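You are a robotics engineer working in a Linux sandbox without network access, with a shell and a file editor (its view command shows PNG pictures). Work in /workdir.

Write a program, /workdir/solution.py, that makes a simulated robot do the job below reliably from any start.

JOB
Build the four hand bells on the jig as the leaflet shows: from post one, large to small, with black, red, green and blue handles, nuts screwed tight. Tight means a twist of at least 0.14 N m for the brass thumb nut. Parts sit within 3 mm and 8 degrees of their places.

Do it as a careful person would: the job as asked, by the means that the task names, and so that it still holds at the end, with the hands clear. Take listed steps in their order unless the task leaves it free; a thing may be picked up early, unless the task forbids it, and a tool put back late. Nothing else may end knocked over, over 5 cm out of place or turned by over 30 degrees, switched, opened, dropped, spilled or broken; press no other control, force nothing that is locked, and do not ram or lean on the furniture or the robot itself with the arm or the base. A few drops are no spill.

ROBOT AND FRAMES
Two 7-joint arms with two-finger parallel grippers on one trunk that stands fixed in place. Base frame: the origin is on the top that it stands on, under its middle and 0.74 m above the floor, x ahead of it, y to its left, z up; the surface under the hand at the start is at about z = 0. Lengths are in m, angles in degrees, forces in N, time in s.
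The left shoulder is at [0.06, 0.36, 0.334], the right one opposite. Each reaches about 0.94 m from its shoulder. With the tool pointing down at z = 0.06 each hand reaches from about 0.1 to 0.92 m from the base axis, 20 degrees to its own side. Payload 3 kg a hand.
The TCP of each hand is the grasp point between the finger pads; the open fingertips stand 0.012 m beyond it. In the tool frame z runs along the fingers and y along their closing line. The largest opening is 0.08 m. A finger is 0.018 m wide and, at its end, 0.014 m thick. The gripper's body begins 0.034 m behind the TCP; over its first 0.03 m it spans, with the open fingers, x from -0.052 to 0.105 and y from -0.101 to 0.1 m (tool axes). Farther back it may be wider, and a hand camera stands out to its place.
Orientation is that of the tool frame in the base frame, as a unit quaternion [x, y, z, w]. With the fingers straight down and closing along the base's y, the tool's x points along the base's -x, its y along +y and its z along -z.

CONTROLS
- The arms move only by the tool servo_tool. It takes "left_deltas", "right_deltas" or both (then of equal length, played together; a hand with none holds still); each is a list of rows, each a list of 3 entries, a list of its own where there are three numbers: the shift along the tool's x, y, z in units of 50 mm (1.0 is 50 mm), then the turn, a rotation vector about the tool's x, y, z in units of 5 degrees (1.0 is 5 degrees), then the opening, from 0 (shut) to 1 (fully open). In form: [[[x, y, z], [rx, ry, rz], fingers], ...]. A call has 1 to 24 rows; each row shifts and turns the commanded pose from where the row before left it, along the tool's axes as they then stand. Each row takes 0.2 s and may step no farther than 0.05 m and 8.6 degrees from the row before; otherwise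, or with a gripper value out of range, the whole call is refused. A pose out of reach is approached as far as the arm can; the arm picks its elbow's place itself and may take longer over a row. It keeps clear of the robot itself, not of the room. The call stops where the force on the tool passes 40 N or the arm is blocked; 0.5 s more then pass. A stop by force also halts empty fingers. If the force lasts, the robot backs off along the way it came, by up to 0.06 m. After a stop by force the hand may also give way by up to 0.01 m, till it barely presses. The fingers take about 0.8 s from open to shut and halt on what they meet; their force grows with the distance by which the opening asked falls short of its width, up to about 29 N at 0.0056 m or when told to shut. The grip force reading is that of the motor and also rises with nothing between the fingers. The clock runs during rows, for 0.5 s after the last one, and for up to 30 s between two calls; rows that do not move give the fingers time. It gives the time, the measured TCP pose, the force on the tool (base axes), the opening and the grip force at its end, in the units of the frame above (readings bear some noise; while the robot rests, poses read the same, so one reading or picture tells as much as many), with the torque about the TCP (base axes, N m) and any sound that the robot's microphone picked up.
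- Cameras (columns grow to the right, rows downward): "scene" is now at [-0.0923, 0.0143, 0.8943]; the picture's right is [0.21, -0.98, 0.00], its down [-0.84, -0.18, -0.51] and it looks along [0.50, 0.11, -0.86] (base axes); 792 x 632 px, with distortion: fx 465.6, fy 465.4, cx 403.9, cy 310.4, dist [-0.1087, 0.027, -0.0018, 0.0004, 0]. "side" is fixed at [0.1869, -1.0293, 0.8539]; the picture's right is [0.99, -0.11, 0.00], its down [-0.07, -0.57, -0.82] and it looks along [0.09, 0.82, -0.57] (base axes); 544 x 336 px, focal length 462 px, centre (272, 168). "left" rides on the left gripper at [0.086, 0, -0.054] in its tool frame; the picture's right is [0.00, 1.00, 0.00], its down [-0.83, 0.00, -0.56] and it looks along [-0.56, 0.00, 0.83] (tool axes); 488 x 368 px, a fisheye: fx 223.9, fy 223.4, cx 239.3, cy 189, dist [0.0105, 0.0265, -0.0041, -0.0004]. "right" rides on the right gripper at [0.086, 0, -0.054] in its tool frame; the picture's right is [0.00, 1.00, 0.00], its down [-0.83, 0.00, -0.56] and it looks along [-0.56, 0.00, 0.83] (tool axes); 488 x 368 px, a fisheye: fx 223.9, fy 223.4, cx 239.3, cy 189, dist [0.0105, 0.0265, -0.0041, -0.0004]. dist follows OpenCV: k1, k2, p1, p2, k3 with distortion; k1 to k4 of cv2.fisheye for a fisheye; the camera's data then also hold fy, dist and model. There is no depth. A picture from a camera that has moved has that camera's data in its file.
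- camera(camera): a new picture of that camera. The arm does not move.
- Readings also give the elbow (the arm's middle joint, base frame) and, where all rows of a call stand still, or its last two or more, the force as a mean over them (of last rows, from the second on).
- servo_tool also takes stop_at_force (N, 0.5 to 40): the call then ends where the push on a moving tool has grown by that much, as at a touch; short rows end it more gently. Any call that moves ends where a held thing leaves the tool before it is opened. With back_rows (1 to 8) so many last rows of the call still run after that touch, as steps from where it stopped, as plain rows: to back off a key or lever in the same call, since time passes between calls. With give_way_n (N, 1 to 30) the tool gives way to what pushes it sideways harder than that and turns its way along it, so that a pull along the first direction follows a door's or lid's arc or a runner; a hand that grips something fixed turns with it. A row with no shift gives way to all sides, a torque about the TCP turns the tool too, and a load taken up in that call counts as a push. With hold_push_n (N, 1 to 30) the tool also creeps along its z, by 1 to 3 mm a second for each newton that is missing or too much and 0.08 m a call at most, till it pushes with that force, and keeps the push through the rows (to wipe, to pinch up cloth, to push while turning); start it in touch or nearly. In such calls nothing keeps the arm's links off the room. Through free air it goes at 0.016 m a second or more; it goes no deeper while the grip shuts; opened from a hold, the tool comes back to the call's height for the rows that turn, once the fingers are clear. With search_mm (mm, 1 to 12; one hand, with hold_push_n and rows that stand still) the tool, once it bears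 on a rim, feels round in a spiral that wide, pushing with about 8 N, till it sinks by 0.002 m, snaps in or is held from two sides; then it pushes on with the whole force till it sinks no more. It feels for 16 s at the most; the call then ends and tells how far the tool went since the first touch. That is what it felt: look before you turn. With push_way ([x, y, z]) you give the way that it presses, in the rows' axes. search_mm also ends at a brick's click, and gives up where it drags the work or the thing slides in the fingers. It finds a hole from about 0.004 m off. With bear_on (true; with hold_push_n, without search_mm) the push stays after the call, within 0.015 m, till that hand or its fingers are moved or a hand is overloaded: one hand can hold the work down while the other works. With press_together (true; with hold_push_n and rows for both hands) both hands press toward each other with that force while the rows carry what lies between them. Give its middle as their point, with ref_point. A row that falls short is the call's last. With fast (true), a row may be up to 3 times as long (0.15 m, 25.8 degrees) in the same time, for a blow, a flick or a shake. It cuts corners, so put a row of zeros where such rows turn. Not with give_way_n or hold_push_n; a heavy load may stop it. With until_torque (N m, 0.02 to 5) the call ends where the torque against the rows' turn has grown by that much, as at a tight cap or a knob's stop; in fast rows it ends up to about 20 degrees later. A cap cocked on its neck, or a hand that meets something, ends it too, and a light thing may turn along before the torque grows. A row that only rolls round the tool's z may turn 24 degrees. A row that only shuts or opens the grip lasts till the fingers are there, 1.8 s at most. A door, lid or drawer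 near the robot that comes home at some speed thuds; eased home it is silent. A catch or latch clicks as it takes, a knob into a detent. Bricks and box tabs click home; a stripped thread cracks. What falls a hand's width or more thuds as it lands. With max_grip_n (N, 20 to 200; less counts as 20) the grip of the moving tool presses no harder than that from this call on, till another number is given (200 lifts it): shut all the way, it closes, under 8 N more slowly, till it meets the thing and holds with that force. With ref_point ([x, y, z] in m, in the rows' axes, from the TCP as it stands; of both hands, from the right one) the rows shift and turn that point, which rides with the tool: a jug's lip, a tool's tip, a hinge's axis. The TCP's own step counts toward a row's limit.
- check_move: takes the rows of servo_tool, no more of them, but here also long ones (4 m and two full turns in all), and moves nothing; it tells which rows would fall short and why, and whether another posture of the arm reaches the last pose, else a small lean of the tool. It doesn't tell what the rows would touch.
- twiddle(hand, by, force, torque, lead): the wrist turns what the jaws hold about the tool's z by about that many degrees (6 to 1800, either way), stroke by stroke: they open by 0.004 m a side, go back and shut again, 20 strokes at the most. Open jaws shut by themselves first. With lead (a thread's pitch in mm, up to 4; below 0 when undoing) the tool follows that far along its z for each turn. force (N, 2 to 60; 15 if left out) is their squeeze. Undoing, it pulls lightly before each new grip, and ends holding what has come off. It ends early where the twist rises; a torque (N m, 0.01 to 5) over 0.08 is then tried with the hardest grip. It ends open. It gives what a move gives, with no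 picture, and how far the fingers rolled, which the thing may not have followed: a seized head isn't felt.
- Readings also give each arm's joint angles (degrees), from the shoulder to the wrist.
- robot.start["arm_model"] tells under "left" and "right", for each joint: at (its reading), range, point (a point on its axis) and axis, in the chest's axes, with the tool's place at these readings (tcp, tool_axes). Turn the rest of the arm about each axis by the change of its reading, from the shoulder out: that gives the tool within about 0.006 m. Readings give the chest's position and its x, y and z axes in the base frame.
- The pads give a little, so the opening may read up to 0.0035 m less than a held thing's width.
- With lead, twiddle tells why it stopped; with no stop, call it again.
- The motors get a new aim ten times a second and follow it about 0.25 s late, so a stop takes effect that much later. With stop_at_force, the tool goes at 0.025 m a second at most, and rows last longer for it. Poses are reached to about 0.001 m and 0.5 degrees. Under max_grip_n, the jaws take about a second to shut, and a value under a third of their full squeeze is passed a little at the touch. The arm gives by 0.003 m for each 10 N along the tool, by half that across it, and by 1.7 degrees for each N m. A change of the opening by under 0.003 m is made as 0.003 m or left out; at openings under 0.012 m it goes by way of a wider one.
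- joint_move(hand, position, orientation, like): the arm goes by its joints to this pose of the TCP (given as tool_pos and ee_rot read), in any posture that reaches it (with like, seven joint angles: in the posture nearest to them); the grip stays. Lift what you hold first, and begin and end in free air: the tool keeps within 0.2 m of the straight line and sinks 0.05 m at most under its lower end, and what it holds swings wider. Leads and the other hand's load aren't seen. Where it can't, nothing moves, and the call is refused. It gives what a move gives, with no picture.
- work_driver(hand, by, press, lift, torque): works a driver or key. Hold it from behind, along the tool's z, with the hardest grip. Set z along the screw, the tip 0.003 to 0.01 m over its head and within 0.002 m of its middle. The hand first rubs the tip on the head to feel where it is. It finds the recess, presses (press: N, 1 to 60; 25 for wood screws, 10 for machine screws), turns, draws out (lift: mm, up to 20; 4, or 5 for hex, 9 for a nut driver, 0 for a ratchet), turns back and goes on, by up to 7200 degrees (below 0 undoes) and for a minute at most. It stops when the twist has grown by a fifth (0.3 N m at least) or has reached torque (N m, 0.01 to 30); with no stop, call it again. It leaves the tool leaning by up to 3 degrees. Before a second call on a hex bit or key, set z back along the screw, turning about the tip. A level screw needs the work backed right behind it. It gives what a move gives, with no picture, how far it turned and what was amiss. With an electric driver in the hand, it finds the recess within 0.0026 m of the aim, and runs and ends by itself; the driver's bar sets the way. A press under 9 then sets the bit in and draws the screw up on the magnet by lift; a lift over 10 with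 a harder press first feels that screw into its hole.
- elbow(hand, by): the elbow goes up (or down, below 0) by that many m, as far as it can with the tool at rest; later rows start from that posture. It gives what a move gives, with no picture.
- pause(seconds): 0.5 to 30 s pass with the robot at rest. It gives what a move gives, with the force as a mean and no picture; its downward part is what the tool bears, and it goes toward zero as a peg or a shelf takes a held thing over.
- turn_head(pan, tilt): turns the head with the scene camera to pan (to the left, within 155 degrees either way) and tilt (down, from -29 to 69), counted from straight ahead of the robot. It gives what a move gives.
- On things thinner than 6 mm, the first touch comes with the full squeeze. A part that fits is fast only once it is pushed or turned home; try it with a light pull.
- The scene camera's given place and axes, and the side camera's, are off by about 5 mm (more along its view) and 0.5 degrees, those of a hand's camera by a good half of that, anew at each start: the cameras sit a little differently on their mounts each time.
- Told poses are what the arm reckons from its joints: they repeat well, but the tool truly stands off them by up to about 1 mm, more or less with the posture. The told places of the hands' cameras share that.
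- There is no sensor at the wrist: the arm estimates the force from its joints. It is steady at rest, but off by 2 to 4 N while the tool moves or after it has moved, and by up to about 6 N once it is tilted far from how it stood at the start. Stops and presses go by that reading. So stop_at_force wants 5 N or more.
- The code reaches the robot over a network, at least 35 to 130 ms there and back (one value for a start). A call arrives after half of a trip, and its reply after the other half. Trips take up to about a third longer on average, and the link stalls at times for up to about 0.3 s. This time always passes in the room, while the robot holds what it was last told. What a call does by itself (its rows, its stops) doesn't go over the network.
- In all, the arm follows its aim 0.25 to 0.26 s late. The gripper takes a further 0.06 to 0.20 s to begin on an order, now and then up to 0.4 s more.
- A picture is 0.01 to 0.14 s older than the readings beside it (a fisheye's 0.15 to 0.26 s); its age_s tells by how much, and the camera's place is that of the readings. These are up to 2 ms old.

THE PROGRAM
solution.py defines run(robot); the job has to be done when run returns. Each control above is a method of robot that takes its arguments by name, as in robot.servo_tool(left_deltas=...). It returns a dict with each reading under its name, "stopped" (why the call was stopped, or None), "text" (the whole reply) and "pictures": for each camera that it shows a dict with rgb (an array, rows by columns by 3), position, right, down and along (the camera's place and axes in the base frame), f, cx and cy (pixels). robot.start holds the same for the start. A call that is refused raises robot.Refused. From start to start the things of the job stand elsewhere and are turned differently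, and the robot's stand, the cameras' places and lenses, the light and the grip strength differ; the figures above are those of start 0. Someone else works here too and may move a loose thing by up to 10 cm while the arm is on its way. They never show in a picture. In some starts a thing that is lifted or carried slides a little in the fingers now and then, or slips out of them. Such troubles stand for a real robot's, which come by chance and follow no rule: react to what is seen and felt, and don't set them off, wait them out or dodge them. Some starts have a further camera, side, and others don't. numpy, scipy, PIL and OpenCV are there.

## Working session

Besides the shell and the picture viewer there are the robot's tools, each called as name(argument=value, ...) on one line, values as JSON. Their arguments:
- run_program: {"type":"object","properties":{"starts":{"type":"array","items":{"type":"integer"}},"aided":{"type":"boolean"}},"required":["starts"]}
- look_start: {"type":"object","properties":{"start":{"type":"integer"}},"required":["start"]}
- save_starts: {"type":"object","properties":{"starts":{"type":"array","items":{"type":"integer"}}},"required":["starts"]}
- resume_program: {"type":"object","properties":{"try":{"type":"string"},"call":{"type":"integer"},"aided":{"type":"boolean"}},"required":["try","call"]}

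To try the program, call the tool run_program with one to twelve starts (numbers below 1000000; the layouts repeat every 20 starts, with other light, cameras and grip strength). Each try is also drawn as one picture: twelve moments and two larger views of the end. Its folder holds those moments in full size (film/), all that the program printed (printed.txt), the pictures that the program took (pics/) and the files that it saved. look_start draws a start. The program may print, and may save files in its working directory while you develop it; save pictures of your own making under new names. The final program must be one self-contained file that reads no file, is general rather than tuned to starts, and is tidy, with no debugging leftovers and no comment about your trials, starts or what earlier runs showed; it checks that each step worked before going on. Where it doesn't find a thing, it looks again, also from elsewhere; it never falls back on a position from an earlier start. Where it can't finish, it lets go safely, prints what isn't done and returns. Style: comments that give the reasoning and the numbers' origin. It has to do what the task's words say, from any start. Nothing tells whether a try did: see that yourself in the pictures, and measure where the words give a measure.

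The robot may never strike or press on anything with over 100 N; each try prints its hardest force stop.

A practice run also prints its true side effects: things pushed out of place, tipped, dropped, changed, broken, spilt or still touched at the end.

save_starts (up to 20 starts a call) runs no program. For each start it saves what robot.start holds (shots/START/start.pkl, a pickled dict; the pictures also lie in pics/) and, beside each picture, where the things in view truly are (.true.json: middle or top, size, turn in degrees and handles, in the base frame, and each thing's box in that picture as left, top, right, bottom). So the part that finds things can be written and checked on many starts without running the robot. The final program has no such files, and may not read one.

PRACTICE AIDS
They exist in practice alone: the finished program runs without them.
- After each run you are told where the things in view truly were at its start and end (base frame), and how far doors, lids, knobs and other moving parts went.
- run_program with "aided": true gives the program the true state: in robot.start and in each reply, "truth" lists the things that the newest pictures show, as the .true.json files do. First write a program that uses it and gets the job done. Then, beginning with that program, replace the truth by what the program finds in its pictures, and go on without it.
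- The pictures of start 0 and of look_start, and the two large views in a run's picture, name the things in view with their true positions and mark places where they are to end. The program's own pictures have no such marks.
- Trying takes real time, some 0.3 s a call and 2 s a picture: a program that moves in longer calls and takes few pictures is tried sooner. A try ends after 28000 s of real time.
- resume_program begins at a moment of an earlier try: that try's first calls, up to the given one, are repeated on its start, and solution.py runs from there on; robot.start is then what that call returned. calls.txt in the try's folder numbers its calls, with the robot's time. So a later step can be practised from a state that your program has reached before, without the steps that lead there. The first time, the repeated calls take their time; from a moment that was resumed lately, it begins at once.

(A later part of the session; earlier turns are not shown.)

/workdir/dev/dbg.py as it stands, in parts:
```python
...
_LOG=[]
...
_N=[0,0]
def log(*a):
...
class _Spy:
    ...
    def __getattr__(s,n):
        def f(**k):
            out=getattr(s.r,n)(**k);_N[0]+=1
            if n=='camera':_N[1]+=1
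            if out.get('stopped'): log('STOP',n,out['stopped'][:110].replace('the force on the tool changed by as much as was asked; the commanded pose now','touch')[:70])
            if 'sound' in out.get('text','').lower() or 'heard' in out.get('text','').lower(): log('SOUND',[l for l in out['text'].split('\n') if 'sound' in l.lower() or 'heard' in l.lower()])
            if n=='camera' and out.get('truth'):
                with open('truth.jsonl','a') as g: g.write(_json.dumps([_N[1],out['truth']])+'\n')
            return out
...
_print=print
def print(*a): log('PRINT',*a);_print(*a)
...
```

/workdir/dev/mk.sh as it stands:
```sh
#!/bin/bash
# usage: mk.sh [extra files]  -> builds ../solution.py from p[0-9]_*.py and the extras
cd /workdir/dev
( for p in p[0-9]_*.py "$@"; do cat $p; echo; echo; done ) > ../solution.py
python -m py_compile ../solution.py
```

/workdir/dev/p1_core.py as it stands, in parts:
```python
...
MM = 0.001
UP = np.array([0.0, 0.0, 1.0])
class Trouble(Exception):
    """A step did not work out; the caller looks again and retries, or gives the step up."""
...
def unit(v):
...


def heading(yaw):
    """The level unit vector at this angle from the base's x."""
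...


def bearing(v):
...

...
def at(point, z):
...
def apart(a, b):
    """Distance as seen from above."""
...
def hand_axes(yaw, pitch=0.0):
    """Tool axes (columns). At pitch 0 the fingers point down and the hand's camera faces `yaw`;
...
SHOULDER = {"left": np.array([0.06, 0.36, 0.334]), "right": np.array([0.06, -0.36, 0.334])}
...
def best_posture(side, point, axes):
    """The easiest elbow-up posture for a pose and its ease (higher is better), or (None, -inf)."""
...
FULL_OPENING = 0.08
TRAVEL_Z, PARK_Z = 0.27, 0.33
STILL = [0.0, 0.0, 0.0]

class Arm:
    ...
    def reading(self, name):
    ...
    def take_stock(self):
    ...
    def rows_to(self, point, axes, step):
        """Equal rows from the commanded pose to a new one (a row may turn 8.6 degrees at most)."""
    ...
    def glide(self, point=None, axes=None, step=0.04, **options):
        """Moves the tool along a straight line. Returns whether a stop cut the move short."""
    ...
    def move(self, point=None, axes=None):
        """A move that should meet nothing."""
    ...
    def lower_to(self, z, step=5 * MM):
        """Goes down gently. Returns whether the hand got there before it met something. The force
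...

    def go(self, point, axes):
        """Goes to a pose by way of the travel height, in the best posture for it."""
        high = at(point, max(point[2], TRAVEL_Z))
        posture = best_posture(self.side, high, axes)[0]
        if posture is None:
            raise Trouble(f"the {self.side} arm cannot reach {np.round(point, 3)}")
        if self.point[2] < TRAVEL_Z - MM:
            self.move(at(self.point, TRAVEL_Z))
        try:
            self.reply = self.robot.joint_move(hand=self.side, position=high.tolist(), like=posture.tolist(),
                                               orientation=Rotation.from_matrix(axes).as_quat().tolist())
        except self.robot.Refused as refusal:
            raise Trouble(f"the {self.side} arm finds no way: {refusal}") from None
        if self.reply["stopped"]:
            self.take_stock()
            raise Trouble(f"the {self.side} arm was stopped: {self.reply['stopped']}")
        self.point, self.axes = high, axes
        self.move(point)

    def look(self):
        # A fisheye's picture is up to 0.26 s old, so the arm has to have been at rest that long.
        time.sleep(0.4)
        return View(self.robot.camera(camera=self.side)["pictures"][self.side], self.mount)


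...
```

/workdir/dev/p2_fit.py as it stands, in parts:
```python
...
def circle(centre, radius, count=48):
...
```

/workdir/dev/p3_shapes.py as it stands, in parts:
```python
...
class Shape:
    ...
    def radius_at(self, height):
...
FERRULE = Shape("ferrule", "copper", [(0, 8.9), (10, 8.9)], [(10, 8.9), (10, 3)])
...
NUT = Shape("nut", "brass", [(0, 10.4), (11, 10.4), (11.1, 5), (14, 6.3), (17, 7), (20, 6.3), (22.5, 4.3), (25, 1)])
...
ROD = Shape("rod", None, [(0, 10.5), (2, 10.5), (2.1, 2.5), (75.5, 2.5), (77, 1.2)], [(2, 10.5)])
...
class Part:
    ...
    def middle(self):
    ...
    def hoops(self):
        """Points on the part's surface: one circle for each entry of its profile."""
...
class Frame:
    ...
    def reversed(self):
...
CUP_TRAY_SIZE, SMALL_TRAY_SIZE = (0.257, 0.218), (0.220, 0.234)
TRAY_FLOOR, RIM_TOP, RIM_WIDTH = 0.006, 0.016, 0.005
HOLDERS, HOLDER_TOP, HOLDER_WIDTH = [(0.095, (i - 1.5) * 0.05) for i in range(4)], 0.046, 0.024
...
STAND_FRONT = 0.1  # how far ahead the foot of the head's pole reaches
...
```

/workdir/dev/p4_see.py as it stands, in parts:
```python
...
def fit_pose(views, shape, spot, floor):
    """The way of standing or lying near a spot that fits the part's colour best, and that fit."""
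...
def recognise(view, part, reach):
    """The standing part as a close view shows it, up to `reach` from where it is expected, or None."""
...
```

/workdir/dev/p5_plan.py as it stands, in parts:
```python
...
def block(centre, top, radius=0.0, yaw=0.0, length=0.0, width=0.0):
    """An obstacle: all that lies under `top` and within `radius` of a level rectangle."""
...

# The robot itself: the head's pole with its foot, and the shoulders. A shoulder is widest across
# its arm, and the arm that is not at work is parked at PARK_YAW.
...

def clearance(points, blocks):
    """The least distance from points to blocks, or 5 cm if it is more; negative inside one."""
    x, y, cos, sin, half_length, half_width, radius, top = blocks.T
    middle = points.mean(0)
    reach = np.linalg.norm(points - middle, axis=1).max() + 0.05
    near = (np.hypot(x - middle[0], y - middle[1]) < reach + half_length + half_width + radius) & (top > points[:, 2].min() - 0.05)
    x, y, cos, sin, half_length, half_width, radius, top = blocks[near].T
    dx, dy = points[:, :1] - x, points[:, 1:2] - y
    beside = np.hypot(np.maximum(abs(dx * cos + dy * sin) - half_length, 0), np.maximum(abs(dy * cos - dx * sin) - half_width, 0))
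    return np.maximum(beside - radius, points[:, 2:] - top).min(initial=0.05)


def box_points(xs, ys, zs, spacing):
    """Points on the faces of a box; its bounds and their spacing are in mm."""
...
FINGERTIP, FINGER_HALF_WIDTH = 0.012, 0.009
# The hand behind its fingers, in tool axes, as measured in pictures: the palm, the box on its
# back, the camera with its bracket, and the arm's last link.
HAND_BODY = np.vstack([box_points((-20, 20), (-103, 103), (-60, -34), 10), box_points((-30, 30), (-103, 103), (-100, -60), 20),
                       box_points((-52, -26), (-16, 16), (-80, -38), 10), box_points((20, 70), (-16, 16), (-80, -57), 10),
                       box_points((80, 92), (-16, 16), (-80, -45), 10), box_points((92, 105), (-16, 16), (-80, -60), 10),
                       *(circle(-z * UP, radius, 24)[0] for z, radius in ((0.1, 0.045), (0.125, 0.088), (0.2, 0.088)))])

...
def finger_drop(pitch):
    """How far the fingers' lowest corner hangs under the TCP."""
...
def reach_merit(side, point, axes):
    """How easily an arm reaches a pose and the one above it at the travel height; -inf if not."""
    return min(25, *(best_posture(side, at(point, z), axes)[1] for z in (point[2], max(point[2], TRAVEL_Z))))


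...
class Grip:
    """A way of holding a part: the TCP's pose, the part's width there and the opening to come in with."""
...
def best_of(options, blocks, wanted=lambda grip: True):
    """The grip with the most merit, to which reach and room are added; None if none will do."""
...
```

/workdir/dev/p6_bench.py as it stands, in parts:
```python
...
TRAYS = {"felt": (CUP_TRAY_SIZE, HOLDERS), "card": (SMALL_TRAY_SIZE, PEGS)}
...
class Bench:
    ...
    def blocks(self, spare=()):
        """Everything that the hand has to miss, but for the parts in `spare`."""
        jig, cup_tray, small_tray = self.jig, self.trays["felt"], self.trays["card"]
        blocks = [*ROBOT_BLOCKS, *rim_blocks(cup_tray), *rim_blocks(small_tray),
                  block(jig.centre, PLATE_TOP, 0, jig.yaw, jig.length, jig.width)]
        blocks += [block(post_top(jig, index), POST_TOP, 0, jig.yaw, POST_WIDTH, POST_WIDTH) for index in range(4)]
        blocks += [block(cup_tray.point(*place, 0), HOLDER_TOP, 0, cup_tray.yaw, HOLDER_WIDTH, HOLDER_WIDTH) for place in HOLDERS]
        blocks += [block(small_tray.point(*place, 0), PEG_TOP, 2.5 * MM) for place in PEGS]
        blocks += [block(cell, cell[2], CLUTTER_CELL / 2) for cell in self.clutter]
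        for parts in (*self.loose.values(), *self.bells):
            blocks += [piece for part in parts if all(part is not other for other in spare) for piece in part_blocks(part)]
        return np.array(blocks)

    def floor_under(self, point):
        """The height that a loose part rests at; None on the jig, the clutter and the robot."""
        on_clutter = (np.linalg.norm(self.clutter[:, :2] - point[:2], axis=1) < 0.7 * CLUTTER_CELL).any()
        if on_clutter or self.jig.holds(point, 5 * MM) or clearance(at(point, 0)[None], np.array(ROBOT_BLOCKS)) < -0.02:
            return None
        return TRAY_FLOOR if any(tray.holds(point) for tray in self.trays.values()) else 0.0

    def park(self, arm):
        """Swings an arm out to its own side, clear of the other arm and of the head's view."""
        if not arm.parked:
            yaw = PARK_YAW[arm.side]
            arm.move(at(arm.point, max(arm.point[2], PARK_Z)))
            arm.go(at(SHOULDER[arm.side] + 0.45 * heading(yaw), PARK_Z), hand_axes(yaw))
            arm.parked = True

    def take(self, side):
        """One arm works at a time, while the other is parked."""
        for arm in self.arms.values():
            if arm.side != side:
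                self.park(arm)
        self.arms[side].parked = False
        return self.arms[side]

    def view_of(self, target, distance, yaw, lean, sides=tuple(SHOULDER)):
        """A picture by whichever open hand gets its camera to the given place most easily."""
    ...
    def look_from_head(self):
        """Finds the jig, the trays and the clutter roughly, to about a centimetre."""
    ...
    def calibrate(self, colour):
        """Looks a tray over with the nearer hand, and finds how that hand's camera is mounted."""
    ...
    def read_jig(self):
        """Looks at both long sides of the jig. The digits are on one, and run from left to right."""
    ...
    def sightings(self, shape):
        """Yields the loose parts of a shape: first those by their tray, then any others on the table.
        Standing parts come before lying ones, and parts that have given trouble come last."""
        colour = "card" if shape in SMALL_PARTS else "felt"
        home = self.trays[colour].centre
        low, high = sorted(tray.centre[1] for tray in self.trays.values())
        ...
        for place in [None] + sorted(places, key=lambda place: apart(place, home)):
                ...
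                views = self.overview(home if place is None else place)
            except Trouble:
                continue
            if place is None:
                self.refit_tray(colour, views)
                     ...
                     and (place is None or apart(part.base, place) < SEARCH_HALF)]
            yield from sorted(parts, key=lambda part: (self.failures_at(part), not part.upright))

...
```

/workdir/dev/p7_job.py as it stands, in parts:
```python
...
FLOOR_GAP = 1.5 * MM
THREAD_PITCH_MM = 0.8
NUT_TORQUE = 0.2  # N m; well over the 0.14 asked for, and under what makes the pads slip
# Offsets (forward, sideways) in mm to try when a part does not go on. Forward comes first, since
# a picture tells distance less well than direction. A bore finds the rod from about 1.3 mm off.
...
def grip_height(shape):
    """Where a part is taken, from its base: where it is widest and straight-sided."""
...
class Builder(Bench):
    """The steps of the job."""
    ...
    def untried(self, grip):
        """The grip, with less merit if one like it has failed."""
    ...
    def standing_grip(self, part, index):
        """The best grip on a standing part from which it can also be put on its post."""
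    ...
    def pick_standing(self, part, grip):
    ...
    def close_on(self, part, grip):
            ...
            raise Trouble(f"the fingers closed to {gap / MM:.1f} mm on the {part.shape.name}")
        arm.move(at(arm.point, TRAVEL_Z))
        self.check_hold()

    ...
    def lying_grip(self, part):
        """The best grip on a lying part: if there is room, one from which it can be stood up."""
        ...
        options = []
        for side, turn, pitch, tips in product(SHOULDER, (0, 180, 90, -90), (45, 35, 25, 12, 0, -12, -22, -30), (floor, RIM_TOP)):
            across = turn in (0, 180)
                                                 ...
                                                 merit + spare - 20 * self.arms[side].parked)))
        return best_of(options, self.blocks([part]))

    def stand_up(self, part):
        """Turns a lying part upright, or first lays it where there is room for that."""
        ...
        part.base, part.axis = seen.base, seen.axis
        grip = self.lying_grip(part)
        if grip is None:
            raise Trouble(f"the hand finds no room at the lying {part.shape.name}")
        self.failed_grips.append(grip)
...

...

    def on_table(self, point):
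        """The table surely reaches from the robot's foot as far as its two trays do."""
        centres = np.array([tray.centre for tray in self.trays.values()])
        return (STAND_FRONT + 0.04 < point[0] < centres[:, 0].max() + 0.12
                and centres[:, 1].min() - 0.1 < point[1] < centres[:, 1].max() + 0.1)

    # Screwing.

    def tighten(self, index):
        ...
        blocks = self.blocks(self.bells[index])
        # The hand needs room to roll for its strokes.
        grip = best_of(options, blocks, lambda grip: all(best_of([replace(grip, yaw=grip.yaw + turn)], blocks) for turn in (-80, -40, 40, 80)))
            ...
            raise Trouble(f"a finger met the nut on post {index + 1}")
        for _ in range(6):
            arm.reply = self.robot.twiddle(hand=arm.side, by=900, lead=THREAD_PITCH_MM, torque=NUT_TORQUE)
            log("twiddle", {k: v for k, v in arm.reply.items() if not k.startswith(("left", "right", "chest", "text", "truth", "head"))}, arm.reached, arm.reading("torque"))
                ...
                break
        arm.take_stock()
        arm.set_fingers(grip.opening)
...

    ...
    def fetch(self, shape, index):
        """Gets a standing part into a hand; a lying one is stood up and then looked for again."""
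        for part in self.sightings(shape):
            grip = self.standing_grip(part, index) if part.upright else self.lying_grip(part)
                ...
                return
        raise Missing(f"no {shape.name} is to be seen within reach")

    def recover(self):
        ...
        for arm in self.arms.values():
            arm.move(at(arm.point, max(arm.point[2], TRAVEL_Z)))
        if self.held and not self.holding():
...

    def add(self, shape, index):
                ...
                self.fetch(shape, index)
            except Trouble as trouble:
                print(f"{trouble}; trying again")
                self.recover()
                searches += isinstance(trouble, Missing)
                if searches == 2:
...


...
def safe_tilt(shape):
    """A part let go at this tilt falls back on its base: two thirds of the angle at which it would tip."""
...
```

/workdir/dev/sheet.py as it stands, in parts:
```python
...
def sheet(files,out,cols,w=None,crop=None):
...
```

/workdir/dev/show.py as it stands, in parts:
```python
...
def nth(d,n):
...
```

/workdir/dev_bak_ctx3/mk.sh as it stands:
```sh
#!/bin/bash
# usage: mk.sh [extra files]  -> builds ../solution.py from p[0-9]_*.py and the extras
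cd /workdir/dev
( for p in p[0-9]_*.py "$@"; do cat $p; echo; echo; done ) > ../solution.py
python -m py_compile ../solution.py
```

```bash
cd /workdir/dev; cat > ed.py <<'E'
def sub(f,a,b):
    s=open(f).read(); assert s.count(a)==1,(f,a,s.count(a)); open(f,'w').write(s.replace(a,b))
def cut(f,a,b,new):
    s=open(f).read(); assert s.count(a)==1,(f,a,s.count(a)); i=s.index(a); j=s.index(b,i) if b else len(s); open(f,'w').write(s[:i]+new+s[j:])
E
python - <<'E'
from ed import *
f='p1_core.py'
sub(f,'''TRAVEL_Z, PARK_Z = 0.27, 0.33
''','''# At this height a held rod's clapper passes over the finished bells (0.17), and the wrist, which
# ends 0.29 behind the TCP, passes under the wall shelf and its lamp (0.63).
TRAVEL_Z = 0.27
TRAVEL_X = 0.5  # a swing stays this near, clear of the leaflet's top and of the wall
''')
cut(f,'    def go(self','    def look(self','''    def pose_at(self, angles):
        """The tool's point and axes at these joint angles."""
        model = self.robot.start["arm_model"][self.side]
        point, axes = np.array(model["tcp"]), np.transpose(model["tool_axes"])
        for pivot, axis, turn in reversed(list(zip(model["point"], model["axis"], angles - model["at"]))):
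            rotation = Rotation.from_rotvec(np.radians(turn) * np.array(axis)).as_matrix()
            point, axes = pivot + rotation @ (point - pivot), rotation @ axes
        return point + self.robot.start["chest position"], axes

    def swing(self, point, axes, posture):
        """One move by the joints. Returns False if the robot refuses it."""
        try:
            self.reply = self.robot.joint_move(hand=self.side, position=point.tolist(), like=posture.tolist(),
                                               orientation=Rotation.from_matrix(axes).as_quat().tolist())
        except self.robot.Refused:
            return False
        self.point, self.axes = point, axes
        if self.reply["stopped"]:
            self.take_stock()
            raise Trouble(f"the {self.side} arm was stopped: {self.reply['stopped']}")
        return True

    def rise(self):
        if abs(self.point[2] - TRAVEL_Z) > MM:
            self.move(at(self.point, TRAVEL_Z))

    def go(self, point, axes):
        """Goes to a pose by way of the travel height, in the best posture for it. A long move by the
        joints bulges up and outward, so it is cut into short ones whose ends are drawn back in."""
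        high = at(point, TRAVEL_Z)
        posture = best_posture(self.side, high, axes)[0]
        if posture is None:
            raise Trouble(f"the {self.side} arm cannot reach {np.round(point, 3)}")
        self.rise()
        first = np.array(self.reading("joint angles"))
        count = math.ceil((abs(posture - first) / [45, 25, 45, 25, 45, 30, 360]).max())
        for angles in np.linspace(first, posture, count + 1)[1:-1]:
            (x, y, _), between = self.pose_at(angles)
            self.swing(np.array([min(x, TRAVEL_X), y, TRAVEL_Z]), between, angles)
        if not self.swing(high, axes, posture):
            raise Trouble(f"the {self.side} arm finds no way to {np.round(point, 3)}")
        self.move(point)

''')
f='p5_plan.py'
cut(f,"# The robot itself:","\n\ndef clearance",'''# The arm that is not at work is parked pointing away from the job. A shoulder is 0.26 wide across
# its arm but only 0.12 along it, so this leaves the other hand the most room.
PARK_YAW, PARK_REACH = {"left": 135, "right": -135}, 0.55
# The robot itself: the head's pole with its foot and bracket, and the arms' bases and shoulders.
ROBOT_BLOCKS = [block([-0.01, 0], 1.0, 0.04), block([0, 0], 0.1, 0.06), block([0.02, 0], 0.11, 0, 0, 0.12, 0.05),
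                *(block(shoulder, 0.14, 0.085) for shoulder in SHOULDER.values()),
                *(block(SHOULDER[side], 0.45, 0.065, yaw + 90, 0.14) for side, yaw in PARK_YAW.items())]
WALL = block([0.72 + 0.5, 0], 1.0, 0, 0, 1.0, 4.0)  # it stands at x = 0.74 behind the table
''')
sub(f,'''# back, the camera with its bracket, and the arm's last link.''','''# back, the camera with its bracket, and the wrist.''')
sub(f,'''*(circle(-z * UP, radius, 24)[0] for z, radius in ((0.1, 0.045), (0.125, 0.088), (0.2, 0.088)))])''',
'''box_points((44, 88), (-30, 30), (-160, -120), 20),
                       *(circle(-z * UP, radius, 24)[0] for z, radius in ((0.1, 0.045), (0.14, 0.05), (0.2, 0.06), (0.29, 0.05)))])''')
sub(f,'''    return min(25, *(best_posture(side, at(point, z), axes)[1] for z in (point[2], max(point[2], TRAVEL_Z))))''',
'''    if point[2] > TRAVEL_Z:
        return -math.inf
    return min(25, *(best_posture(side, at(point, z), axes)[1] for z in (point[2], TRAVEL_Z)))''')
f='p6_bench.py'
sub(f,'blocks = [*ROBOT_BLOCKS, ','blocks = [*ROBOT_BLOCKS, WALL, ')
sub(f,'np.array(ROBOT_BLOCKS)) < -0.02:','np.array([*ROBOT_BLOCKS, WALL])) < 0:')
sub(f,'''            arm.move(at(arm.point, max(arm.point[2], PARK_Z)))
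            arm.go(at(SHOULDER[arm.side] + 0.45 * heading(yaw), PARK_Z), hand_axes(yaw))
''','''            arm.go(at(SHOULDER[arm.side] + PARK_REACH * heading(yaw), TRAVEL_Z), hand_axes(yaw))
''')
sub(f,'"""Swings an arm out to its own side, clear','"""Swings an arm back, clear')
sub(f,'''        for arm in self.arms.values():
            self.park(arm)
        for pan''','''        for arm in self.arms.values():
            arm.move(np.array([min(arm.point[0], TRAVEL_X), arm.point[1], TRAVEL_Z]))
            self.park(arm)
        for pan''')
sub(f,'''        """Yields the loose parts of a shape: first those by their tray, then any others on the table.''',
'''        """Yields lists of the loose parts of a shape: first those by their tray, then any others on the table.''')
sub(f,'yield from sorted(parts,','yield sorted(parts,')
sub(f,'''            except Trouble:
                continue
''','''            except Trouble as trouble:
                print(trouble)
                continue
''')
f='p7_job.py'
s=open(f).read().replace('arm.move(at(arm.point, TRAVEL_Z))','arm.rise()').replace('arm.move(at(arm.point, max(arm.point[2], TRAVEL_Z)))','arm.rise()');open(f,'w').write(s)
cut(f,'        for side, turn, pitch, tips in product','        return best_of(options, self.blocks([part]))','''        for side, turn, pitch in product(SHOULDER, (0, 180, 90, -90), (45, 35, 25, 12, 0, -12, -22, -30)):
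            across = turn in (0, 180)
            centre = part.base + part.axis * grip_height(shape) if across else part.middle
            width = 2 * shape.radius_at(grip_height(shape)) if across else shape.height
            # The hand draws back along its fingers till they clear the floor.
            back = max(0, floor + FLOOR_GAP + finger_drop(pitch) - centre[2]) / math.cos(math.radians(pitch))
            if width > 0.06 or back > FINGERTIP:
                continue
            tilt = max(0, 90 - (pitch - low if turn == 0 else high - pitch)) if across else 90
            merit = 200 - 2 * tilt if tilt <= safe_tilt(shape) else -4 * back / MM - abs(pitch)
            for spare, shift in ((12, 0), (7, 0)) if across else ((10, 0), (8, 3), (8, -3)):
                point = centre - back * hand_axes(along + turn, pitch)[:, 2] + shift * MM * heading(along + turn)
                options.append(self.untried(Grip(side, point, along + turn, pitch, width, width + spare * MM,
                                                 merit + spare - 20 * self.arms[side].parked)))
''')
cut(f,'    def stand_up(self','        grip = self.lying_grip(part)\n        if grip is None','''    def look_closely(self, part):
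        """Corrects a loose part's pose from a near view."""
        side = min(SHOULDER, key=lambda side: apart(part.base, SHOULDER[side]))
        view = self.view_of(part.middle, 0.17, bearing(part.base - SHOULDER[side]), 0)
        if part.upright:
            seen = recognise(view, part, 6 * MM)
        else:
            seen, fit = fit_pose([view], part.shape, part.middle, self.floor_under(part.middle))
            log("lying", part, seen, fit)
            seen = seen if fit > 0.45 and not seen.upright else None
        if seen is None:
            raise Trouble(f"the {part.shape.name} is not as it seemed")
        part.base, part.axis = seen.base, seen.axis

    def drag(self, part):
        """Presses the shut fingertips on a part that no grip gets at, and slides it toward more room."""
        self.look_closely(part)
        blocks, surface = self.blocks([part]), part.hoops().reshape(-1, 3)
        crest = surface[surface[:, 2] > surface[:, 2].max() - 0.3 * MM].mean(0)
        footprint = surface * [1, 1, 0] + (self.floor_under(part.middle) + 2 * MM) * UP
        now = min(0, clearance(footprint, blocks))

        def gain(way):
            rooms = [clearance(footprint + share * way, blocks) for share in np.linspace(0.1, 1, 10)]
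            return rooms[-1] if min(rooms) > now - 0.5 * MM and self.on_table(part.middle + way) else -math.inf

        way = max((length * heading(yaw) for length in (0.02, 0.03, 0.04) for yaw in range(0, 360, 15)), key=gain)
        # A lying part rolls back under the fingertips, so they start behind their middle.
        lead = 0 if part.upright else -0.005
        options = [self.untried(Grip(side, crest + FINGERTIP * UP + lead * unit(way) + shift * MM * heading(yaw + turn), yaw, 0, 0, 0,
                                     20 * abs(heading(yaw + 90) @ unit(way)) - 3 * shift - 20 * self.arms[side].parked))
                   for side, yaw, (shift, turn) in product(SHOULDER, range(0, 360, 15), [(0, 0), *product((3, 6), range(0, 360, 90))])]
        press = best_of(options, blocks, lambda grip: best_of([replace(grip, point=grip.point + way)], blocks))
        log("drag", part, way, gain(way), press)
        if press is None or gain(way) <= now:
            raise Trouble(f"the {part.shape.name} is hemmed in")
        self.failed_grips.append(press)
        arm = self.take(press.side)
        arm.opening = 0
        arm.go(press.point + 0.06 * UP, press.axes)
        arm.move(press.point + 5 * MM * UP)
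        if arm.lower_to(press.point[2] - 4 * MM, step=2 * MM):
            raise Trouble(f"the fingertips missed the {part.shape.name}")
        log("pressed", arm.reached - press.point, arm.reading("ft_force"))
        arm.glide(arm.point + way, step=4 * MM, hold_push_n=5)
        log("dragged", arm.reached - press.point, arm.reading("ft_force"))
        arm.move(arm.point + 0.02 * UP)

    def stand_up(self, part):
        """Turns a lying part upright, or first lays it where there is room for that."""
        self.look_closely(part)
''')
cut(f,'        # The hand needs room to roll','        if grip is None:\n            raise Trouble(f"no hand can turn','''        # A stroke of twiddle rolls the hand by up to 90 degrees each way; where room is short, less is asked for.
        for sweep in (90, 60, 40, 20):
            grip = best_of(options, blocks, lambda grip: all(
                best_of([replace(grip, yaw=grip.yaw + turn)], blocks) for turn in range(-sweep, sweep + 1, 10)))
            if grip:
                break
''')
cut(f,'        for _ in range(6):\n            arm.reply = self.robot.twiddle','        arm.take_stock()','''        rolled = 0
        while rolled < 1.5 * NUT_TURN:
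            arm.reply = self.robot.twiddle(hand=arm.side, by=900 if sweep == 90 else 2 * sweep, lead=THREAD_PITCH_MM, torque=NUT_TORQUE)
            rolled += arm.reply["fingers rolled"]
            log("twiddle", sweep, rolled, arm.reached, arm.reading("torque"), arm.reading("joint angles"), arm.reading("finger_gap"))
            if arm.reply["stopped"]:
                break
''')
sub(f,'''THREAD_PITCH_MM = 0.8
''','''THREAD_PITCH_MM = 0.8
NUT_TURN = 2190  # how far a nut turns till it bears on the handle
''')
cut(f,'        for part in self.sightings(shape):','        raise Missing','''        for parts in self.sightings(shape):
            for part in parts:
                grip = self.standing_grip(part, index) if part.upright else self.lying_grip(part)
                log("chosen", part, grip)
                if grip:
                    self.failed_parts.append(part)
                    self.failed_grips.append(grip)
                    if part.upright:
                        self.pick_standing(part, grip)
                    else:
                        self.stand_up(part)
                    self.failed_parts.pop()
                    self.failed_grips.remove(grip)
                    return
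            if parts and shape is not ROD:
                self.failed_parts.append(replace(parts[0]))
                self.drag(parts[0])
                return
''')
sub('dbg.py',"            if n=='camera':_N[1]+=1\n","""            if n=='camera':_N[1]+=1
            hp=out.get('hardest press of base, trunk or arm so far')
            if hp and hp!=_LOG[-1:] and [hp]!=_LOG[-1:]: _LOG.append(hp);log('HARD',n,hp,k.get('position'));_print('HARD PRESS',hp)
""")
sub('dbg.py',"            out=getattr(s.r,n)(**k);_N[0]+=1\n","""            try: out=getattr(s.r,n)(**k);_N[0]+=1
            except s.Refused as e: log('REFUSED',n,np.array(k.get('position',[0.])),str(e)[:90]);raise
""")
E
cat > x.py <<'E'
_run0=_run
def _run(robot):
    b=Builder(robot);b.look_from_head()
    for c in TRAYS:b.calibrate(c)
    b.read_jig()
    R=b.take('right');R.opening=0;T=b.trays['card']
    R.go(T.point(-0.1075,0.06,0.08),hand_axes(60,20));R.move(axes=hand_axes(90,0));R.lower_to(0.0,step=1*MM);log('rim',R.reached,R.reading('ft_force'));R.rise()
    for shape,where in ((NUT,(.246,-.022)),(FERRULE,(.203,-.19)),(NUT,(.268,-.26))):
        for k in range(2):
            parts=next(b.sightings(shape));p=min(parts,key=lambda p:apart(p.middle,where))
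            log('grip',p,b.standing_grip(p,0) if p.upright else b.lying_grip(p))
            if k==0:
                try:b.drag(p)
                except Trouble as e:print(e)
E
./mk.sh dbg.py x.py
```

```text
(no output)
```

run_program(starts=[0], aided=true)

```text
start 0: the program ran to its end; ended at 260 s after 157 calls; force stops 0; side effects: none; picture: runs/019_start0/film.png
truly, at the start (base frame, m): hand bell jig middle [0.295, 0.19, 0.035], turned -90.0 degrees; clapper rod middle [0.43, 0.57, 0.078], turned -90.0 degrees; bell cup middle [0.35, 0.447, 0.031], turned 90.0 degrees; copper ferrule middle [0.301, -0.051, 0.011], turned -50.0 degrees; black bell handle middle [0.232, -0.25, 0.026], turned 118.0 degrees; clapper rod middle [0.43, 0.52, 0.078], turned -90.0 degrees; bell cup middle [0.28, 0.526, 0.029], turned 17.0 degrees; copper ferrule middle [0.355, -0.078, 0.011], turned -146.0 degrees; red bell handle middle [0.41, -0.063, 0.032], turned -92.0 degrees; clapper rod middle [0.43, 0.47, 0.078], turned -90.0 degrees; bell cup middle [0.35, 0.543, 0.027], turned 90.0 degrees; copper ferrule middle [0.305, -0.131, 0.011], turned -7.0 degrees; green bell handle middle [0.369, -0.211, 0.032], turned 7.0 degrees; clapper rod middle [0.43, 0.42, 0.078], turned -90.0 degrees; bell cup middle [0.235, 0.421, 0.025], turned 58.0 degrees; copper ferrule middle [0.204, -0.189, 0.005], turned -171.0 degrees
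truly, at the end (base frame, m): hand bell jig middle [0.295, 0.19, 0.035], turned -90.0 degrees; clapper rod middle [0.43, 0.57, 0.078], turned -90.0 degrees; bell cup middle [0.35, 0.447, 0.031], turned 90.0 degrees; copper ferrule middle [0.301, -0.051, 0.011], turned -50.0 degrees; black bell handle middle [0.232, -0.25, 0.026], turned 118.0 degrees; clapper rod middle [0.43, 0.52, 0.078], turned -90.0 degrees; bell cup middle [0.28, 0.526, 0.029], turned 17.0 degrees; copper ferrule middle [0.355, -0.078, 0.011], turned -146.0 degrees; red bell handle middle [0.41, -0.063, 0.032], turned -92.0 degrees; clapper rod middle [0.43, 0.47, 0.078], turned -90.0 degrees; bell cup middle [0.35, 0.543, 0.027], turned 90.0 degrees; copper ferrule middle [0.305, -0.131, 0.011], turned -7.0 degrees; green bell handle middle [0.369, -0.211, 0.032], turned 7.0 degrees; clapper rod middle [0.43, 0.42, 0.078], turned -90.0 degrees; bell cup middle [0.235, 0.421, 0.025], turned 58.0 degrees; copper ferrule middle [0.175, -0.189, 0.005], turned -171.0 degrees
the left arm fell short of [ 0.157 -0.187  0.022]
the nut is hemmed in
```

```bash
cd /workdir/dev; grep -v "socket\| tray 0\|mounts" ../runs/019_start0/log.txt | cut -c1-250; cat > t.py <<'E'
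from show import *
d='019_start0'
import re
n=int(re.findall(r'p(\d+) stock',open(f'/workdir/runs/{d}/log.txt').read())[-1])
ims=[cv2.imread(nth(d,k)) for k in (12,n)]
sheet(ims,'a.png',2,800)
E
python t.py
```

```text
c20 p3 calibrate 0.7934 True
c28 p5 calibrate 0.7997 True
c28 p5 stock (334.5,494.5,0.0) 0.0000 largest cup@(350.1,446.6,6.0) large cup@(280.4,525.7,6.0) small cup@(350.0,542.4,6.0) smallest cup@(235.5,420.6,6.0) rod@(429.6,420.5,46.0) rod@(429.0,470.0,46.0) rod@(429.3,519.7,46.0) rod@(430.9,570.2,46.0)
c42 p7 calibrate 0.8541 True
c50 p9 calibrate 0.8751 True
c50 p9 stock (324.5,-123.0,0.0) -0.2000 nut@(259.5,-96.5,6.0) nut@(358.7,-131.0,16.4)ax-91/90 blue handle@(323.0,-195.0,6.0) nut@(268.0,-259.0,10.4)ax0/90 green handle@(368.5,-212.0,6.0) ferrule@(354.6,-77.9,6.0) ferrule@(304.4,-131.6,6.0) nut@(246.9
c58 p11 jig (294.5,190.5,0.0) -90.0000
c66 p11 STOP servo_tool stopped in row 8 (right hand): touch l
c66 p11 rim (217.4,-62.2,26.3) [1.0, 0.6, 0.2]
c75 p13 stock (324.5,-123.0,0.0) -0.2000 nut@(259.5,-96.5,6.0) nut@(358.7,-130.5,16.4)ax-91/90 blue handle@(323.0,-195.0,6.0) nut@(268.0,-259.0,10.4)ax0/90 green handle@(368.5,-212.0,6.0) ferrule@(354.6,-77.7,6.0) ferrule@(304.1,-131.5,6.0) nut@(246.
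c75 p13 grip nut@(246.4,-22.3,16.4)ax-129/90 None
c79 p14 lying nut@(246.4,-22.3,16.4)ax-129/90 nut@(246.7,-22.1,16.4)ax-131/90 0.8578
c79 p14 drag nut@(246.7,-22.1,16.4)ax-131/90 (15.0,-26.0,0.0) 0.0195 <r (240.6,-21.9,38.7) y30 p0 o0 m125>
c84 p14 STOP servo_tool stopped in row 5 (right hand): touch l
c84 p14 pressed (-0.1,0.3,-0.6) [1.4, -0.6, 1.5]
c85 p14 dragged (15.0,-24.2,2.1) [1.4, 2.5, 7.8]
c95 p16 stock (324.5,-123.0,0.0) -0.2000 nut@(259.0,-96.5,6.0) nut@(358.7,-130.5,16.4)ax-91/90 blue handle@(323.0,-195.0,6.0) nut@(252.7,-32.7,16.4)ax-120/90 nut@(268.0,-259.0,10.4)ax0/90 green handle@(368.5,-212.0,6.0) ferrule@(354.5,-77.6,6.0) ferr
c95 p16 grip nut@(252.7,-32.7,16.4)ax-120/90 <l (247.9,-41.1,22.5) y-120 p35 o7 m183>
c103 p18 stock (324.5,-123.0,0.0) -0.2000 nut@(259.5,-96.5,6.0) nut@(358.7,-130.5,16.4)ax-91/90 blue handle@(323.0,-195.0,6.0) nut@(268.0,-259.0,10.4)ax0/90 nut@(252.2,-32.9,16.4)ax-117/90 green handle@(368.5,-212.0,6.0) ferrule@(354.4,-77.8,6.0) fer
c103 p18 grip ferrule@(202.2,-189.6,0.0) None
c107 p19 recognise ferrule@(202.2,-189.6,0.0) ferrule@(203.1,-188.8,0.0) 0.6552 0.8799
c107 p19 drag ferrule@(203.1,-188.8,0.0) (-40.0,0.0,0.0) 0.0423 <l (197.3,-187.2,22.0) y165 p0 o0 m66>
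c120 p19 STOP servo_tool stopped in row 5 (left hand): touch li
c120 p19 pressed (0.5,-0.1,0.2) [0.8, 2.8, 1.6]
c121 p19 PRINT the left arm fell short of [ 0.157 -0.187  0.022]
c137 p21 stock (324.5,-123.0,0.0) -0.2000 nut@(259.5,-97.0,6.0) blue handle@(323.0,-195.0,6.0) nut@(358.7,-131.0,16.4)ax-91/90 nut@(268.0,-259.5,10.4)ax0/90 nut@(252.2,-33.4,16.4)ax-117/90 ferrule@(354.7,-78.0,6.0) green handle@(368.5,-212.0,6.0) fer
c137 p21 grip ferrule@(173.2,-189.4,0.0) <r (173.2,-189.4,16.4) y90 p30 o12 m86>
c145 p23 stock (324.5,-123.0,0.0) -0.2000 nut@(259.0,-96.5,6.0) nut@(358.7,-131.0,16.4)ax-91/90 blue handle@(323.0,-195.0,6.0) nut@(252.2,-32.9,16.4)ax-117/90 nut@(268.0,-259.0,10.4)ax0/90 green handle@(368.5,-212.0,6.0) ferrule@(354.5,-77.8,6.0) fer
c145 p23 grip nut@(268.0,-259.0,10.4)ax0/90 None
c149 p24 lying nut@(268.0,-259.0,10.4)ax0/90 nut@(268.5,-258.0,10.4)ax0/90 0.6917
c149 p24 drag nut@(268.5,-258.0,10.4)ax0/90 (20.0,0.0,0.0) -inf <l (272.0,-259.0,32.7) y270 p0 o0 m85>
c149 p24 PRINT the nut is hemmed in
c157 p26 stock (324.5,-123.0,0.0) -0.2000 nut@(259.5,-96.5,6.0) nut@(358.7,-130.5,16.4)ax-91/90 blue handle@(323.0,-195.0,6.0) nut@(252.2,-32.9,16.4)ax-117/90 nut@(268.0,-259.5,10.4)ax0/90 green handle@(368.5,-212.0,6.0) ferrule@(354.5,-78.0,6.0) fer
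c157 p26 grip nut@(268.0,-259.5,10.4)ax0/90 None
c157 p26 cpu 37.7845
```

View /workdir/dev/a.png

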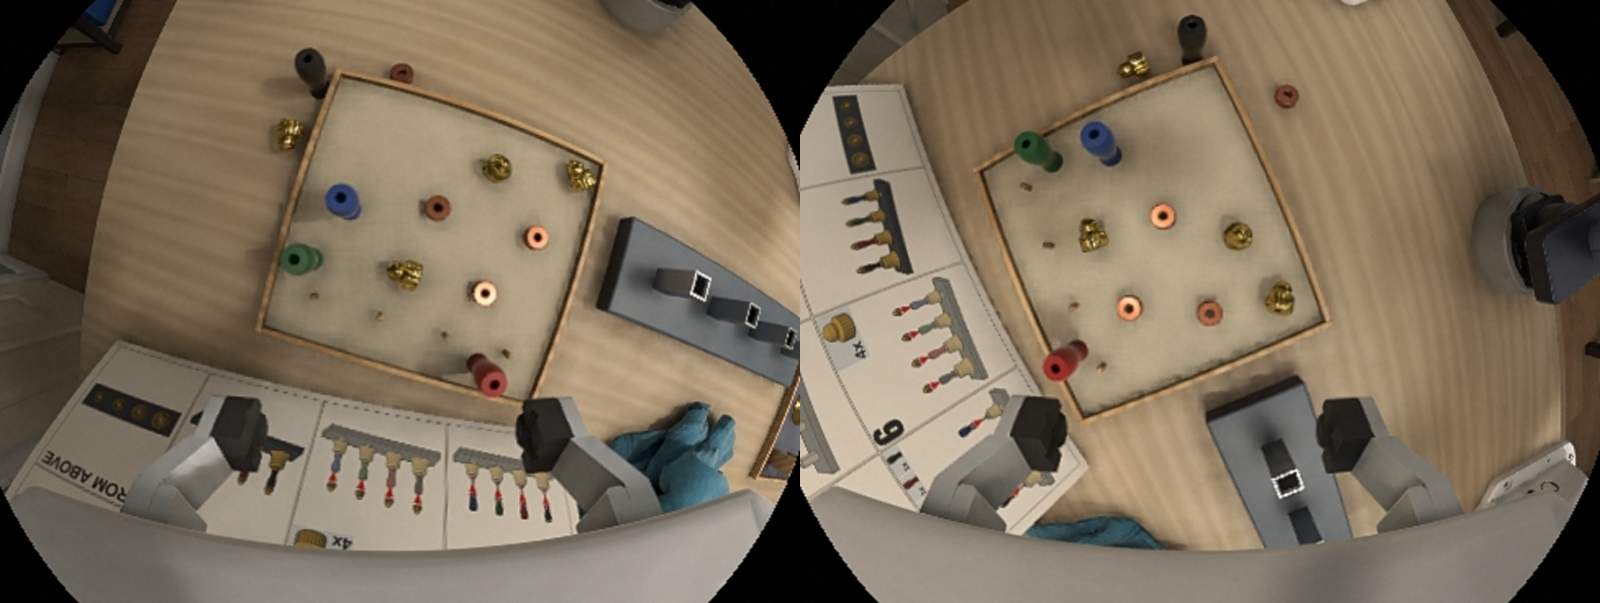

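```bash
cd /workdir/dev; python - <<'E'
from ed import *
sub('p3_shapes.py','0.006, 0.016, 0.005','0.006, 0.0145, 0.005')
cut('p7_job.py','    def on_table','    # Screwing','''    def on_table(self, point):
        """Parts are laid out up to 0.05 beyond the trays' rims, so the table reaches that far."""
        centres = np.array([tray.centre for tray in self.trays.values()])
        return (STAND_FRONT + 0.04 < point[0] < centres[:, 0].max() + 0.12
                and centres[:, 1].min() - 0.19 < point[1] < centres[:, 1].max() + 0.19)

''')
E
cat > x.py <<'E'
def _run(robot):
    b=Builder(robot);L,R=b.arms['left'],b.arms['right']
    for a in (L,R): a.move(np.array([min(a.point[0], TRAVEL_X), a.point[1], TRAVEL_Z]));b.park(a)
    B=np.array(ROBOT_BLOCKS)
    def chk(a,rows):
        r=robot.check_move(**{a.side+'_deltas':rows});return r['text'].replace('\n',' | ')[:330]
    L=b.take('left');L.go(np.array([.197,-.187,.1]),hand_axes(165));L.move(at(L.point,0.035))
    log('L',L.reading('joint angles'),chk(L,L.rows_to(L.point+[-.06,0,0],L.axes,0.005)))
    for p in ((.223,.302),(.139,.193),(.174,.194),(.149,-.002),(.295,.307)):
        p=np.array([*p,.152])
        opts=[Grip('right',p,y,0,.021,.033) for y in range(0,360,15)]
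        for sweep in (90,60,40,20):
            g=best_of(opts,B,lambda g:all(best_of([replace(g,yaw=g.yaw+t)],B) for t in range(-sweep,sweep+1,10)))
            if g:break
        log('post',p,sweep,g)
        if not g: continue
        R=b.take('right')
        try:
            R.go(p,g.axes);log(R.reading('joint angles'),R.reached-p)
            for s in (1,-1): log(s,chk(R,[[STILL,[0,0,s*1.6],1.0]]*14))
        except Trouble as e: print(e)
E
./mk.sh dbg.py x.py
```

```text
(no output)
```

run_program(starts=[0], aided=true)

```text
start 0: the program ran to its end; ended at 73 s after 51 calls; force stops 0; side effects: none; picture: runs/020_start0/film.png
truly, at the start (base frame, m): hand bell jig middle [0.295, 0.19, 0.035], turned -90.0 degrees; clapper rod middle [0.43, 0.57, 0.078], turned -90.0 degrees; bell cup middle [0.35, 0.447, 0.031], turned 90.0 degrees; copper ferrule middle [0.301, -0.051, 0.011], turned -50.0 degrees; black bell handle middle [0.232, -0.25, 0.026], turned 118.0 degrees; clapper rod middle [0.43, 0.52, 0.078], turned -90.0 degrees; bell cup middle [0.28, 0.526, 0.029], turned 17.0 degrees; copper ferrule middle [0.355, -0.078, 0.011], turned -146.0 degrees; red bell handle middle [0.41, -0.063, 0.032], turned -92.0 degrees; clapper rod middle [0.43, 0.47, 0.078], turned -90.0 degrees; bell cup middle [0.35, 0.543, 0.027], turned 90.0 degrees; copper ferrule middle [0.305, -0.131, 0.011], turned -7.0 degrees; green bell handle middle [0.369, -0.211, 0.032], turned 7.0 degrees; clapper rod middle [0.43, 0.42, 0.078], turned -90.0 degrees; bell cup middle [0.235, 0.421, 0.025], turned 58.0 degrees; copper ferrule middle [0.204, -0.189, 0.005], turned -171.0 degrees
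truly, at the end (base frame, m): hand bell jig middle [0.295, 0.19, 0.035], turned -90.0 degrees; clapper rod middle [0.43, 0.57, 0.078], turned -90.0 degrees; bell cup middle [0.35, 0.447, 0.031], turned 90.0 degrees; copper ferrule middle [0.301, -0.051, 0.011], turned -50.0 degrees; black bell handle middle [0.232, -0.25, 0.026], turned 118.0 degrees; clapper rod middle [0.43, 0.52, 0.078], turned -90.0 degrees; bell cup middle [0.28, 0.526, 0.029], turned 17.0 degrees; copper ferrule middle [0.355, -0.078, 0.011], turned -146.0 degrees; red bell handle middle [0.41, -0.063, 0.032], turned -92.0 degrees; clapper rod middle [0.43, 0.47, 0.078], turned -90.0 degrees; bell cup middle [0.35, 0.543, 0.027], turned 90.0 degrees; copper ferrule middle [0.305, -0.131, 0.011], turned -7.0 degrees; green bell handle middle [0.369, -0.211, 0.032], turned 7.0 degrees; clapper rod middle [0.43, 0.42, 0.078], turned -90.0 degrees; bell cup middle [0.235, 0.421, 0.025], turned 58.0 degrees; copper ferrule middle [0.204, -0.189, 0.005], turned -171.0 degrees
the right arm finds no way to [0.223 0.302 0.152]
```

```bash
cd /workdir/dev; cat ../runs/020_start0/log.txt
```

```text
c17 p0 L [73.4, 32.6, 2.2, 122.5, -2.9, 25.0, -117.1] left hand would fall short: row 7, 8, 9, 10, 11, 12 (row 7: the arm would meet the robot's body; short by 0.005 m and 0.0 degrees; no clear posture reaches the last pose from here; it does with the tool turned by [-29.0, 8.0, 0.0] degrees about the base axes)
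c17 p0 post (223.0,302.0,152.0) 20 <r (223.0,302.0,152.0) y120 p0 o12 m105>
c27 p0 REFUSED joint_move (223.0,302.0,270.0) it found no way there; nothing moved
c27 p0 PRINT the right arm finds no way to [0.223 0.302 0.152]
c27 p0 post (139.0,193.0,152.0) 60 <r (139.0,193.0,152.0) y135 p0 o12 m105>
c30 p0 [78.1, 16.9, 3.8, 125.5, -2.1, 37.6, -51.4] (0.3,0.2,-0.5)
c31 p0 1 every row is in reach
c32 p0 -1 every row is in reach
c32 p0 post (174.0,194.0,152.0) 90 <r (174.0,194.0,152.0) y60 p0 o12 m105>
c35 p0 [71.2, 18.1, 7.2, 123.8, -3.8, 38.4, 21.1] (0.1,0.3,-0.7)
c36 p0 1 every row is in reach
c37 p0 -1 every row is in reach
c37 p0 post (149.0,-2.0,152.0) 90 <r (149.0,-2.0,152.0) y45 p0 o12 m105>
c41 p0 [72.4, -9.6, 3.9, 161.7, 1.4, 27.9, 29.9] (0.4,0.1,-0.4)
c42 p0 1 every row is in reach
c43 p0 -1 every row is in reach
c43 p0 post (295.0,307.0,152.0) 90 <r (295.0,307.0,152.0) y45 p0 o12 m105>
c48 p0 [71.8, 39.2, -1.5, 88.2, 1.2, 52.5, 25.0] (-0.1,-0.3,0.2)
c49 p0 1 right hand would fall short: row 13, 14 (row 13: the arm would meet the other arm; short by 0.0 m and 3.0 degrees; another posture of the arm reaches the last pose)
c50 p0 -1 every row is in reach
c50 p0 cpu 0.7022
```

```bash
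cd /workdir/dev; cat > x.py <<'E'
import re
def _run(robot):
    b=Builder(robot);L,R=b.arms['left'],b.arms['right']
    for a in (L,R): a.move(np.array([min(a.point[0], TRAVEL_X), a.point[1], TRAVEL_Z]));b.park(a)
    def chk(a,rows):
        t=robot.check_move(**{a.side+'_deltas':rows})['text']
        if 'every row' in t: return None,''
        m=re.search(r'row (\d+): ([^;]*);',t);return int(m.group(1)),m.group(2)[-9:]
    p=np.array([.223,.302,0]);out=heading(-20)
    for py in (135,160,110):
        R.go(np.array([.36,.2,.27]),hand_axes(100))
        L.go(at(SHOULDER['left']+.55*heading(py),.27),hand_axes(py))
        B=np.array([block(SHOULDER['left'],0.45,0.065,py+90,0.14)])
        for yaw in (-20,70,120,160,200):
            res=[]
            for z in (.27,.21,.152):
                try: R.go(at(p+.08*out,z),hand_axes(yaw))
                except Trouble as e: res.append('X');continue
                row,why=chk(R,R.rows_to(at(p-.04*out,z),R.axes,0.005001))
                q=at(p+(0.08-0.005*(row or 24))*out,z)
                res.append(f"z{z} d{apart(q,SHOULDER['left'])*1e3:.0f} model{clearance(q+HAND_BODY@R.axes.T,B)*1e3:.0f} {why}")
            log(py,yaw,*res)
E
./mk.sh dbg.py x.py
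```

```text
(no output)
```

run_program(starts=[0], aided=true)

```text
start 0: the program ran to its end; ended at 180 s after 190 calls; force stops 0; side effects: none; picture: runs/021_start0/film.png
truly, at the start (base frame, m): hand bell jig middle [0.295, 0.19, 0.035], turned -90.0 degrees; clapper rod middle [0.43, 0.57, 0.078], turned -90.0 degrees; bell cup middle [0.35, 0.447, 0.031], turned 90.0 degrees; copper ferrule middle [0.301, -0.051, 0.011], turned -50.0 degrees; black bell handle middle [0.232, -0.25, 0.026], turned 118.0 degrees; clapper rod middle [0.43, 0.52, 0.078], turned -90.0 degrees; bell cup middle [0.28, 0.526, 0.029], turned 17.0 degrees; copper ferrule middle [0.355, -0.078, 0.011], turned -146.0 degrees; red bell handle middle [0.41, -0.063, 0.032], turned -92.0 degrees; clapper rod middle [0.43, 0.47, 0.078], turned -90.0 degrees; bell cup middle [0.35, 0.543, 0.027], turned 90.0 degrees; copper ferrule middle [0.305, -0.131, 0.011], turned -7.0 degrees; green bell handle middle [0.369, -0.211, 0.032], turned 7.0 degrees; clapper rod middle [0.43, 0.42, 0.078], turned -90.0 degrees; bell cup middle [0.235, 0.421, 0.025], turned 58.0 degrees; copper ferrule middle [0.204, -0.189, 0.005], turned -171.0 degrees
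truly, at the end (base frame, m): hand bell jig middle [0.295, 0.19, 0.035], turned -90.0 degrees; clapper rod middle [0.43, 0.57, 0.078], turned -90.0 degrees; bell cup middle [0.35, 0.447, 0.031], turned 90.0 degrees; copper ferrule middle [0.301, -0.051, 0.011], turned -50.0 degrees; black bell handle middle [0.232, -0.25, 0.026], turned 118.0 degrees; clapper rod middle [0.43, 0.52, 0.078], turned -90.0 degrees; bell cup middle [0.28, 0.526, 0.029], turned 17.0 degrees; copper ferrule middle [0.355, -0.078, 0.011], turned -146.0 degrees; red bell handle middle [0.41, -0.063, 0.032], turned -92.0 degrees; clapper rod middle [0.43, 0.47, 0.078], turned -90.0 degrees; bell cup middle [0.35, 0.543, 0.027], turned 90.0 degrees; copper ferrule middle [0.305, -0.131, 0.011], turned -7.0 degrees; green bell handle middle [0.369, -0.211, 0.032], turned 7.0 degrees; clapper rod middle [0.43, 0.42, 0.078], turned -90.0 degrees; bell cup middle [0.235, 0.421, 0.025], turned 58.0 degrees; copper ferrule middle [0.204, -0.189, 0.005], turned -171.0 degrees
```

```bash
cd /workdir/dev; cat ../runs/021_start0/log.txt
```

```text
c27 p0 135 -20 z0.27 d233 model44 other arm z0.21 d173 model-11 other arm z0.152 d168 model-15 other arm
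c38 p0 135 70 z0.27 d223 model31 other arm z0.21 d213 model22 other arm z0.152 d168 model-19 other arm
c49 p0 135 120 z0.27 d178 model36 other arm z0.21 d168 model27 other arm z0.152 d168 model27 other arm
c60 p0 135 160 z0.27 d178 model37 other arm z0.21 d168 model27 other arm z0.152 d168 model27 other arm
c71 p0 135 200 z0.27 d208 model24 other arm z0.21 d208 model24 other arm z0.152 d168 model-16 other arm
c86 p0 160 -20 z0.27 d228 model50 other arm z0.21 d173 model3 other arm z0.152 d168 model-2 other arm
c97 p0 160 70 z0.27 d218 model50 other arm z0.21 d208 model40 other arm z0.152 d163 model-5 other arm
c108 p0 160 120 z0.27 d178 model24 other arm z0.21 d163 model9 other arm z0.152 d163 model9 other arm
c119 p0 160 160 z0.27 d178 model50 other arm z0.21 d168 model43 other arm z0.152 d163 model38 other arm
c130 p0 160 200 z0.27 d208 model50 other arm z0.21 d203 model49 other arm z0.152 d163 model9 other arm
c146 p0 110 -20 z0.27 d208 model-8 other arm z0.21 d158 model-44 other arm z0.152 d173 model-34 other arm
c157 p0 110 70 z0.27 d203 model-17 other arm z0.21 d188 model-31 other arm z0.152 d163 model-50 other arm
c168 p0 110 120 z0.27 d158 model-6 other arm z0.21 d143 model-25 other arm z0.152 d143 model-25 other arm
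c179 p0 110 160 z0.27 d158 model-6 other arm z0.21 d153 model-16 other arm z0.152 d148 model-20 other arm
c190 p0 110 200 z0.27 d198 model-8 other arm z0.21 d193 model-12 other arm z0.152 d143 model-53 other arm
c190 p0 cpu 0.4630
```

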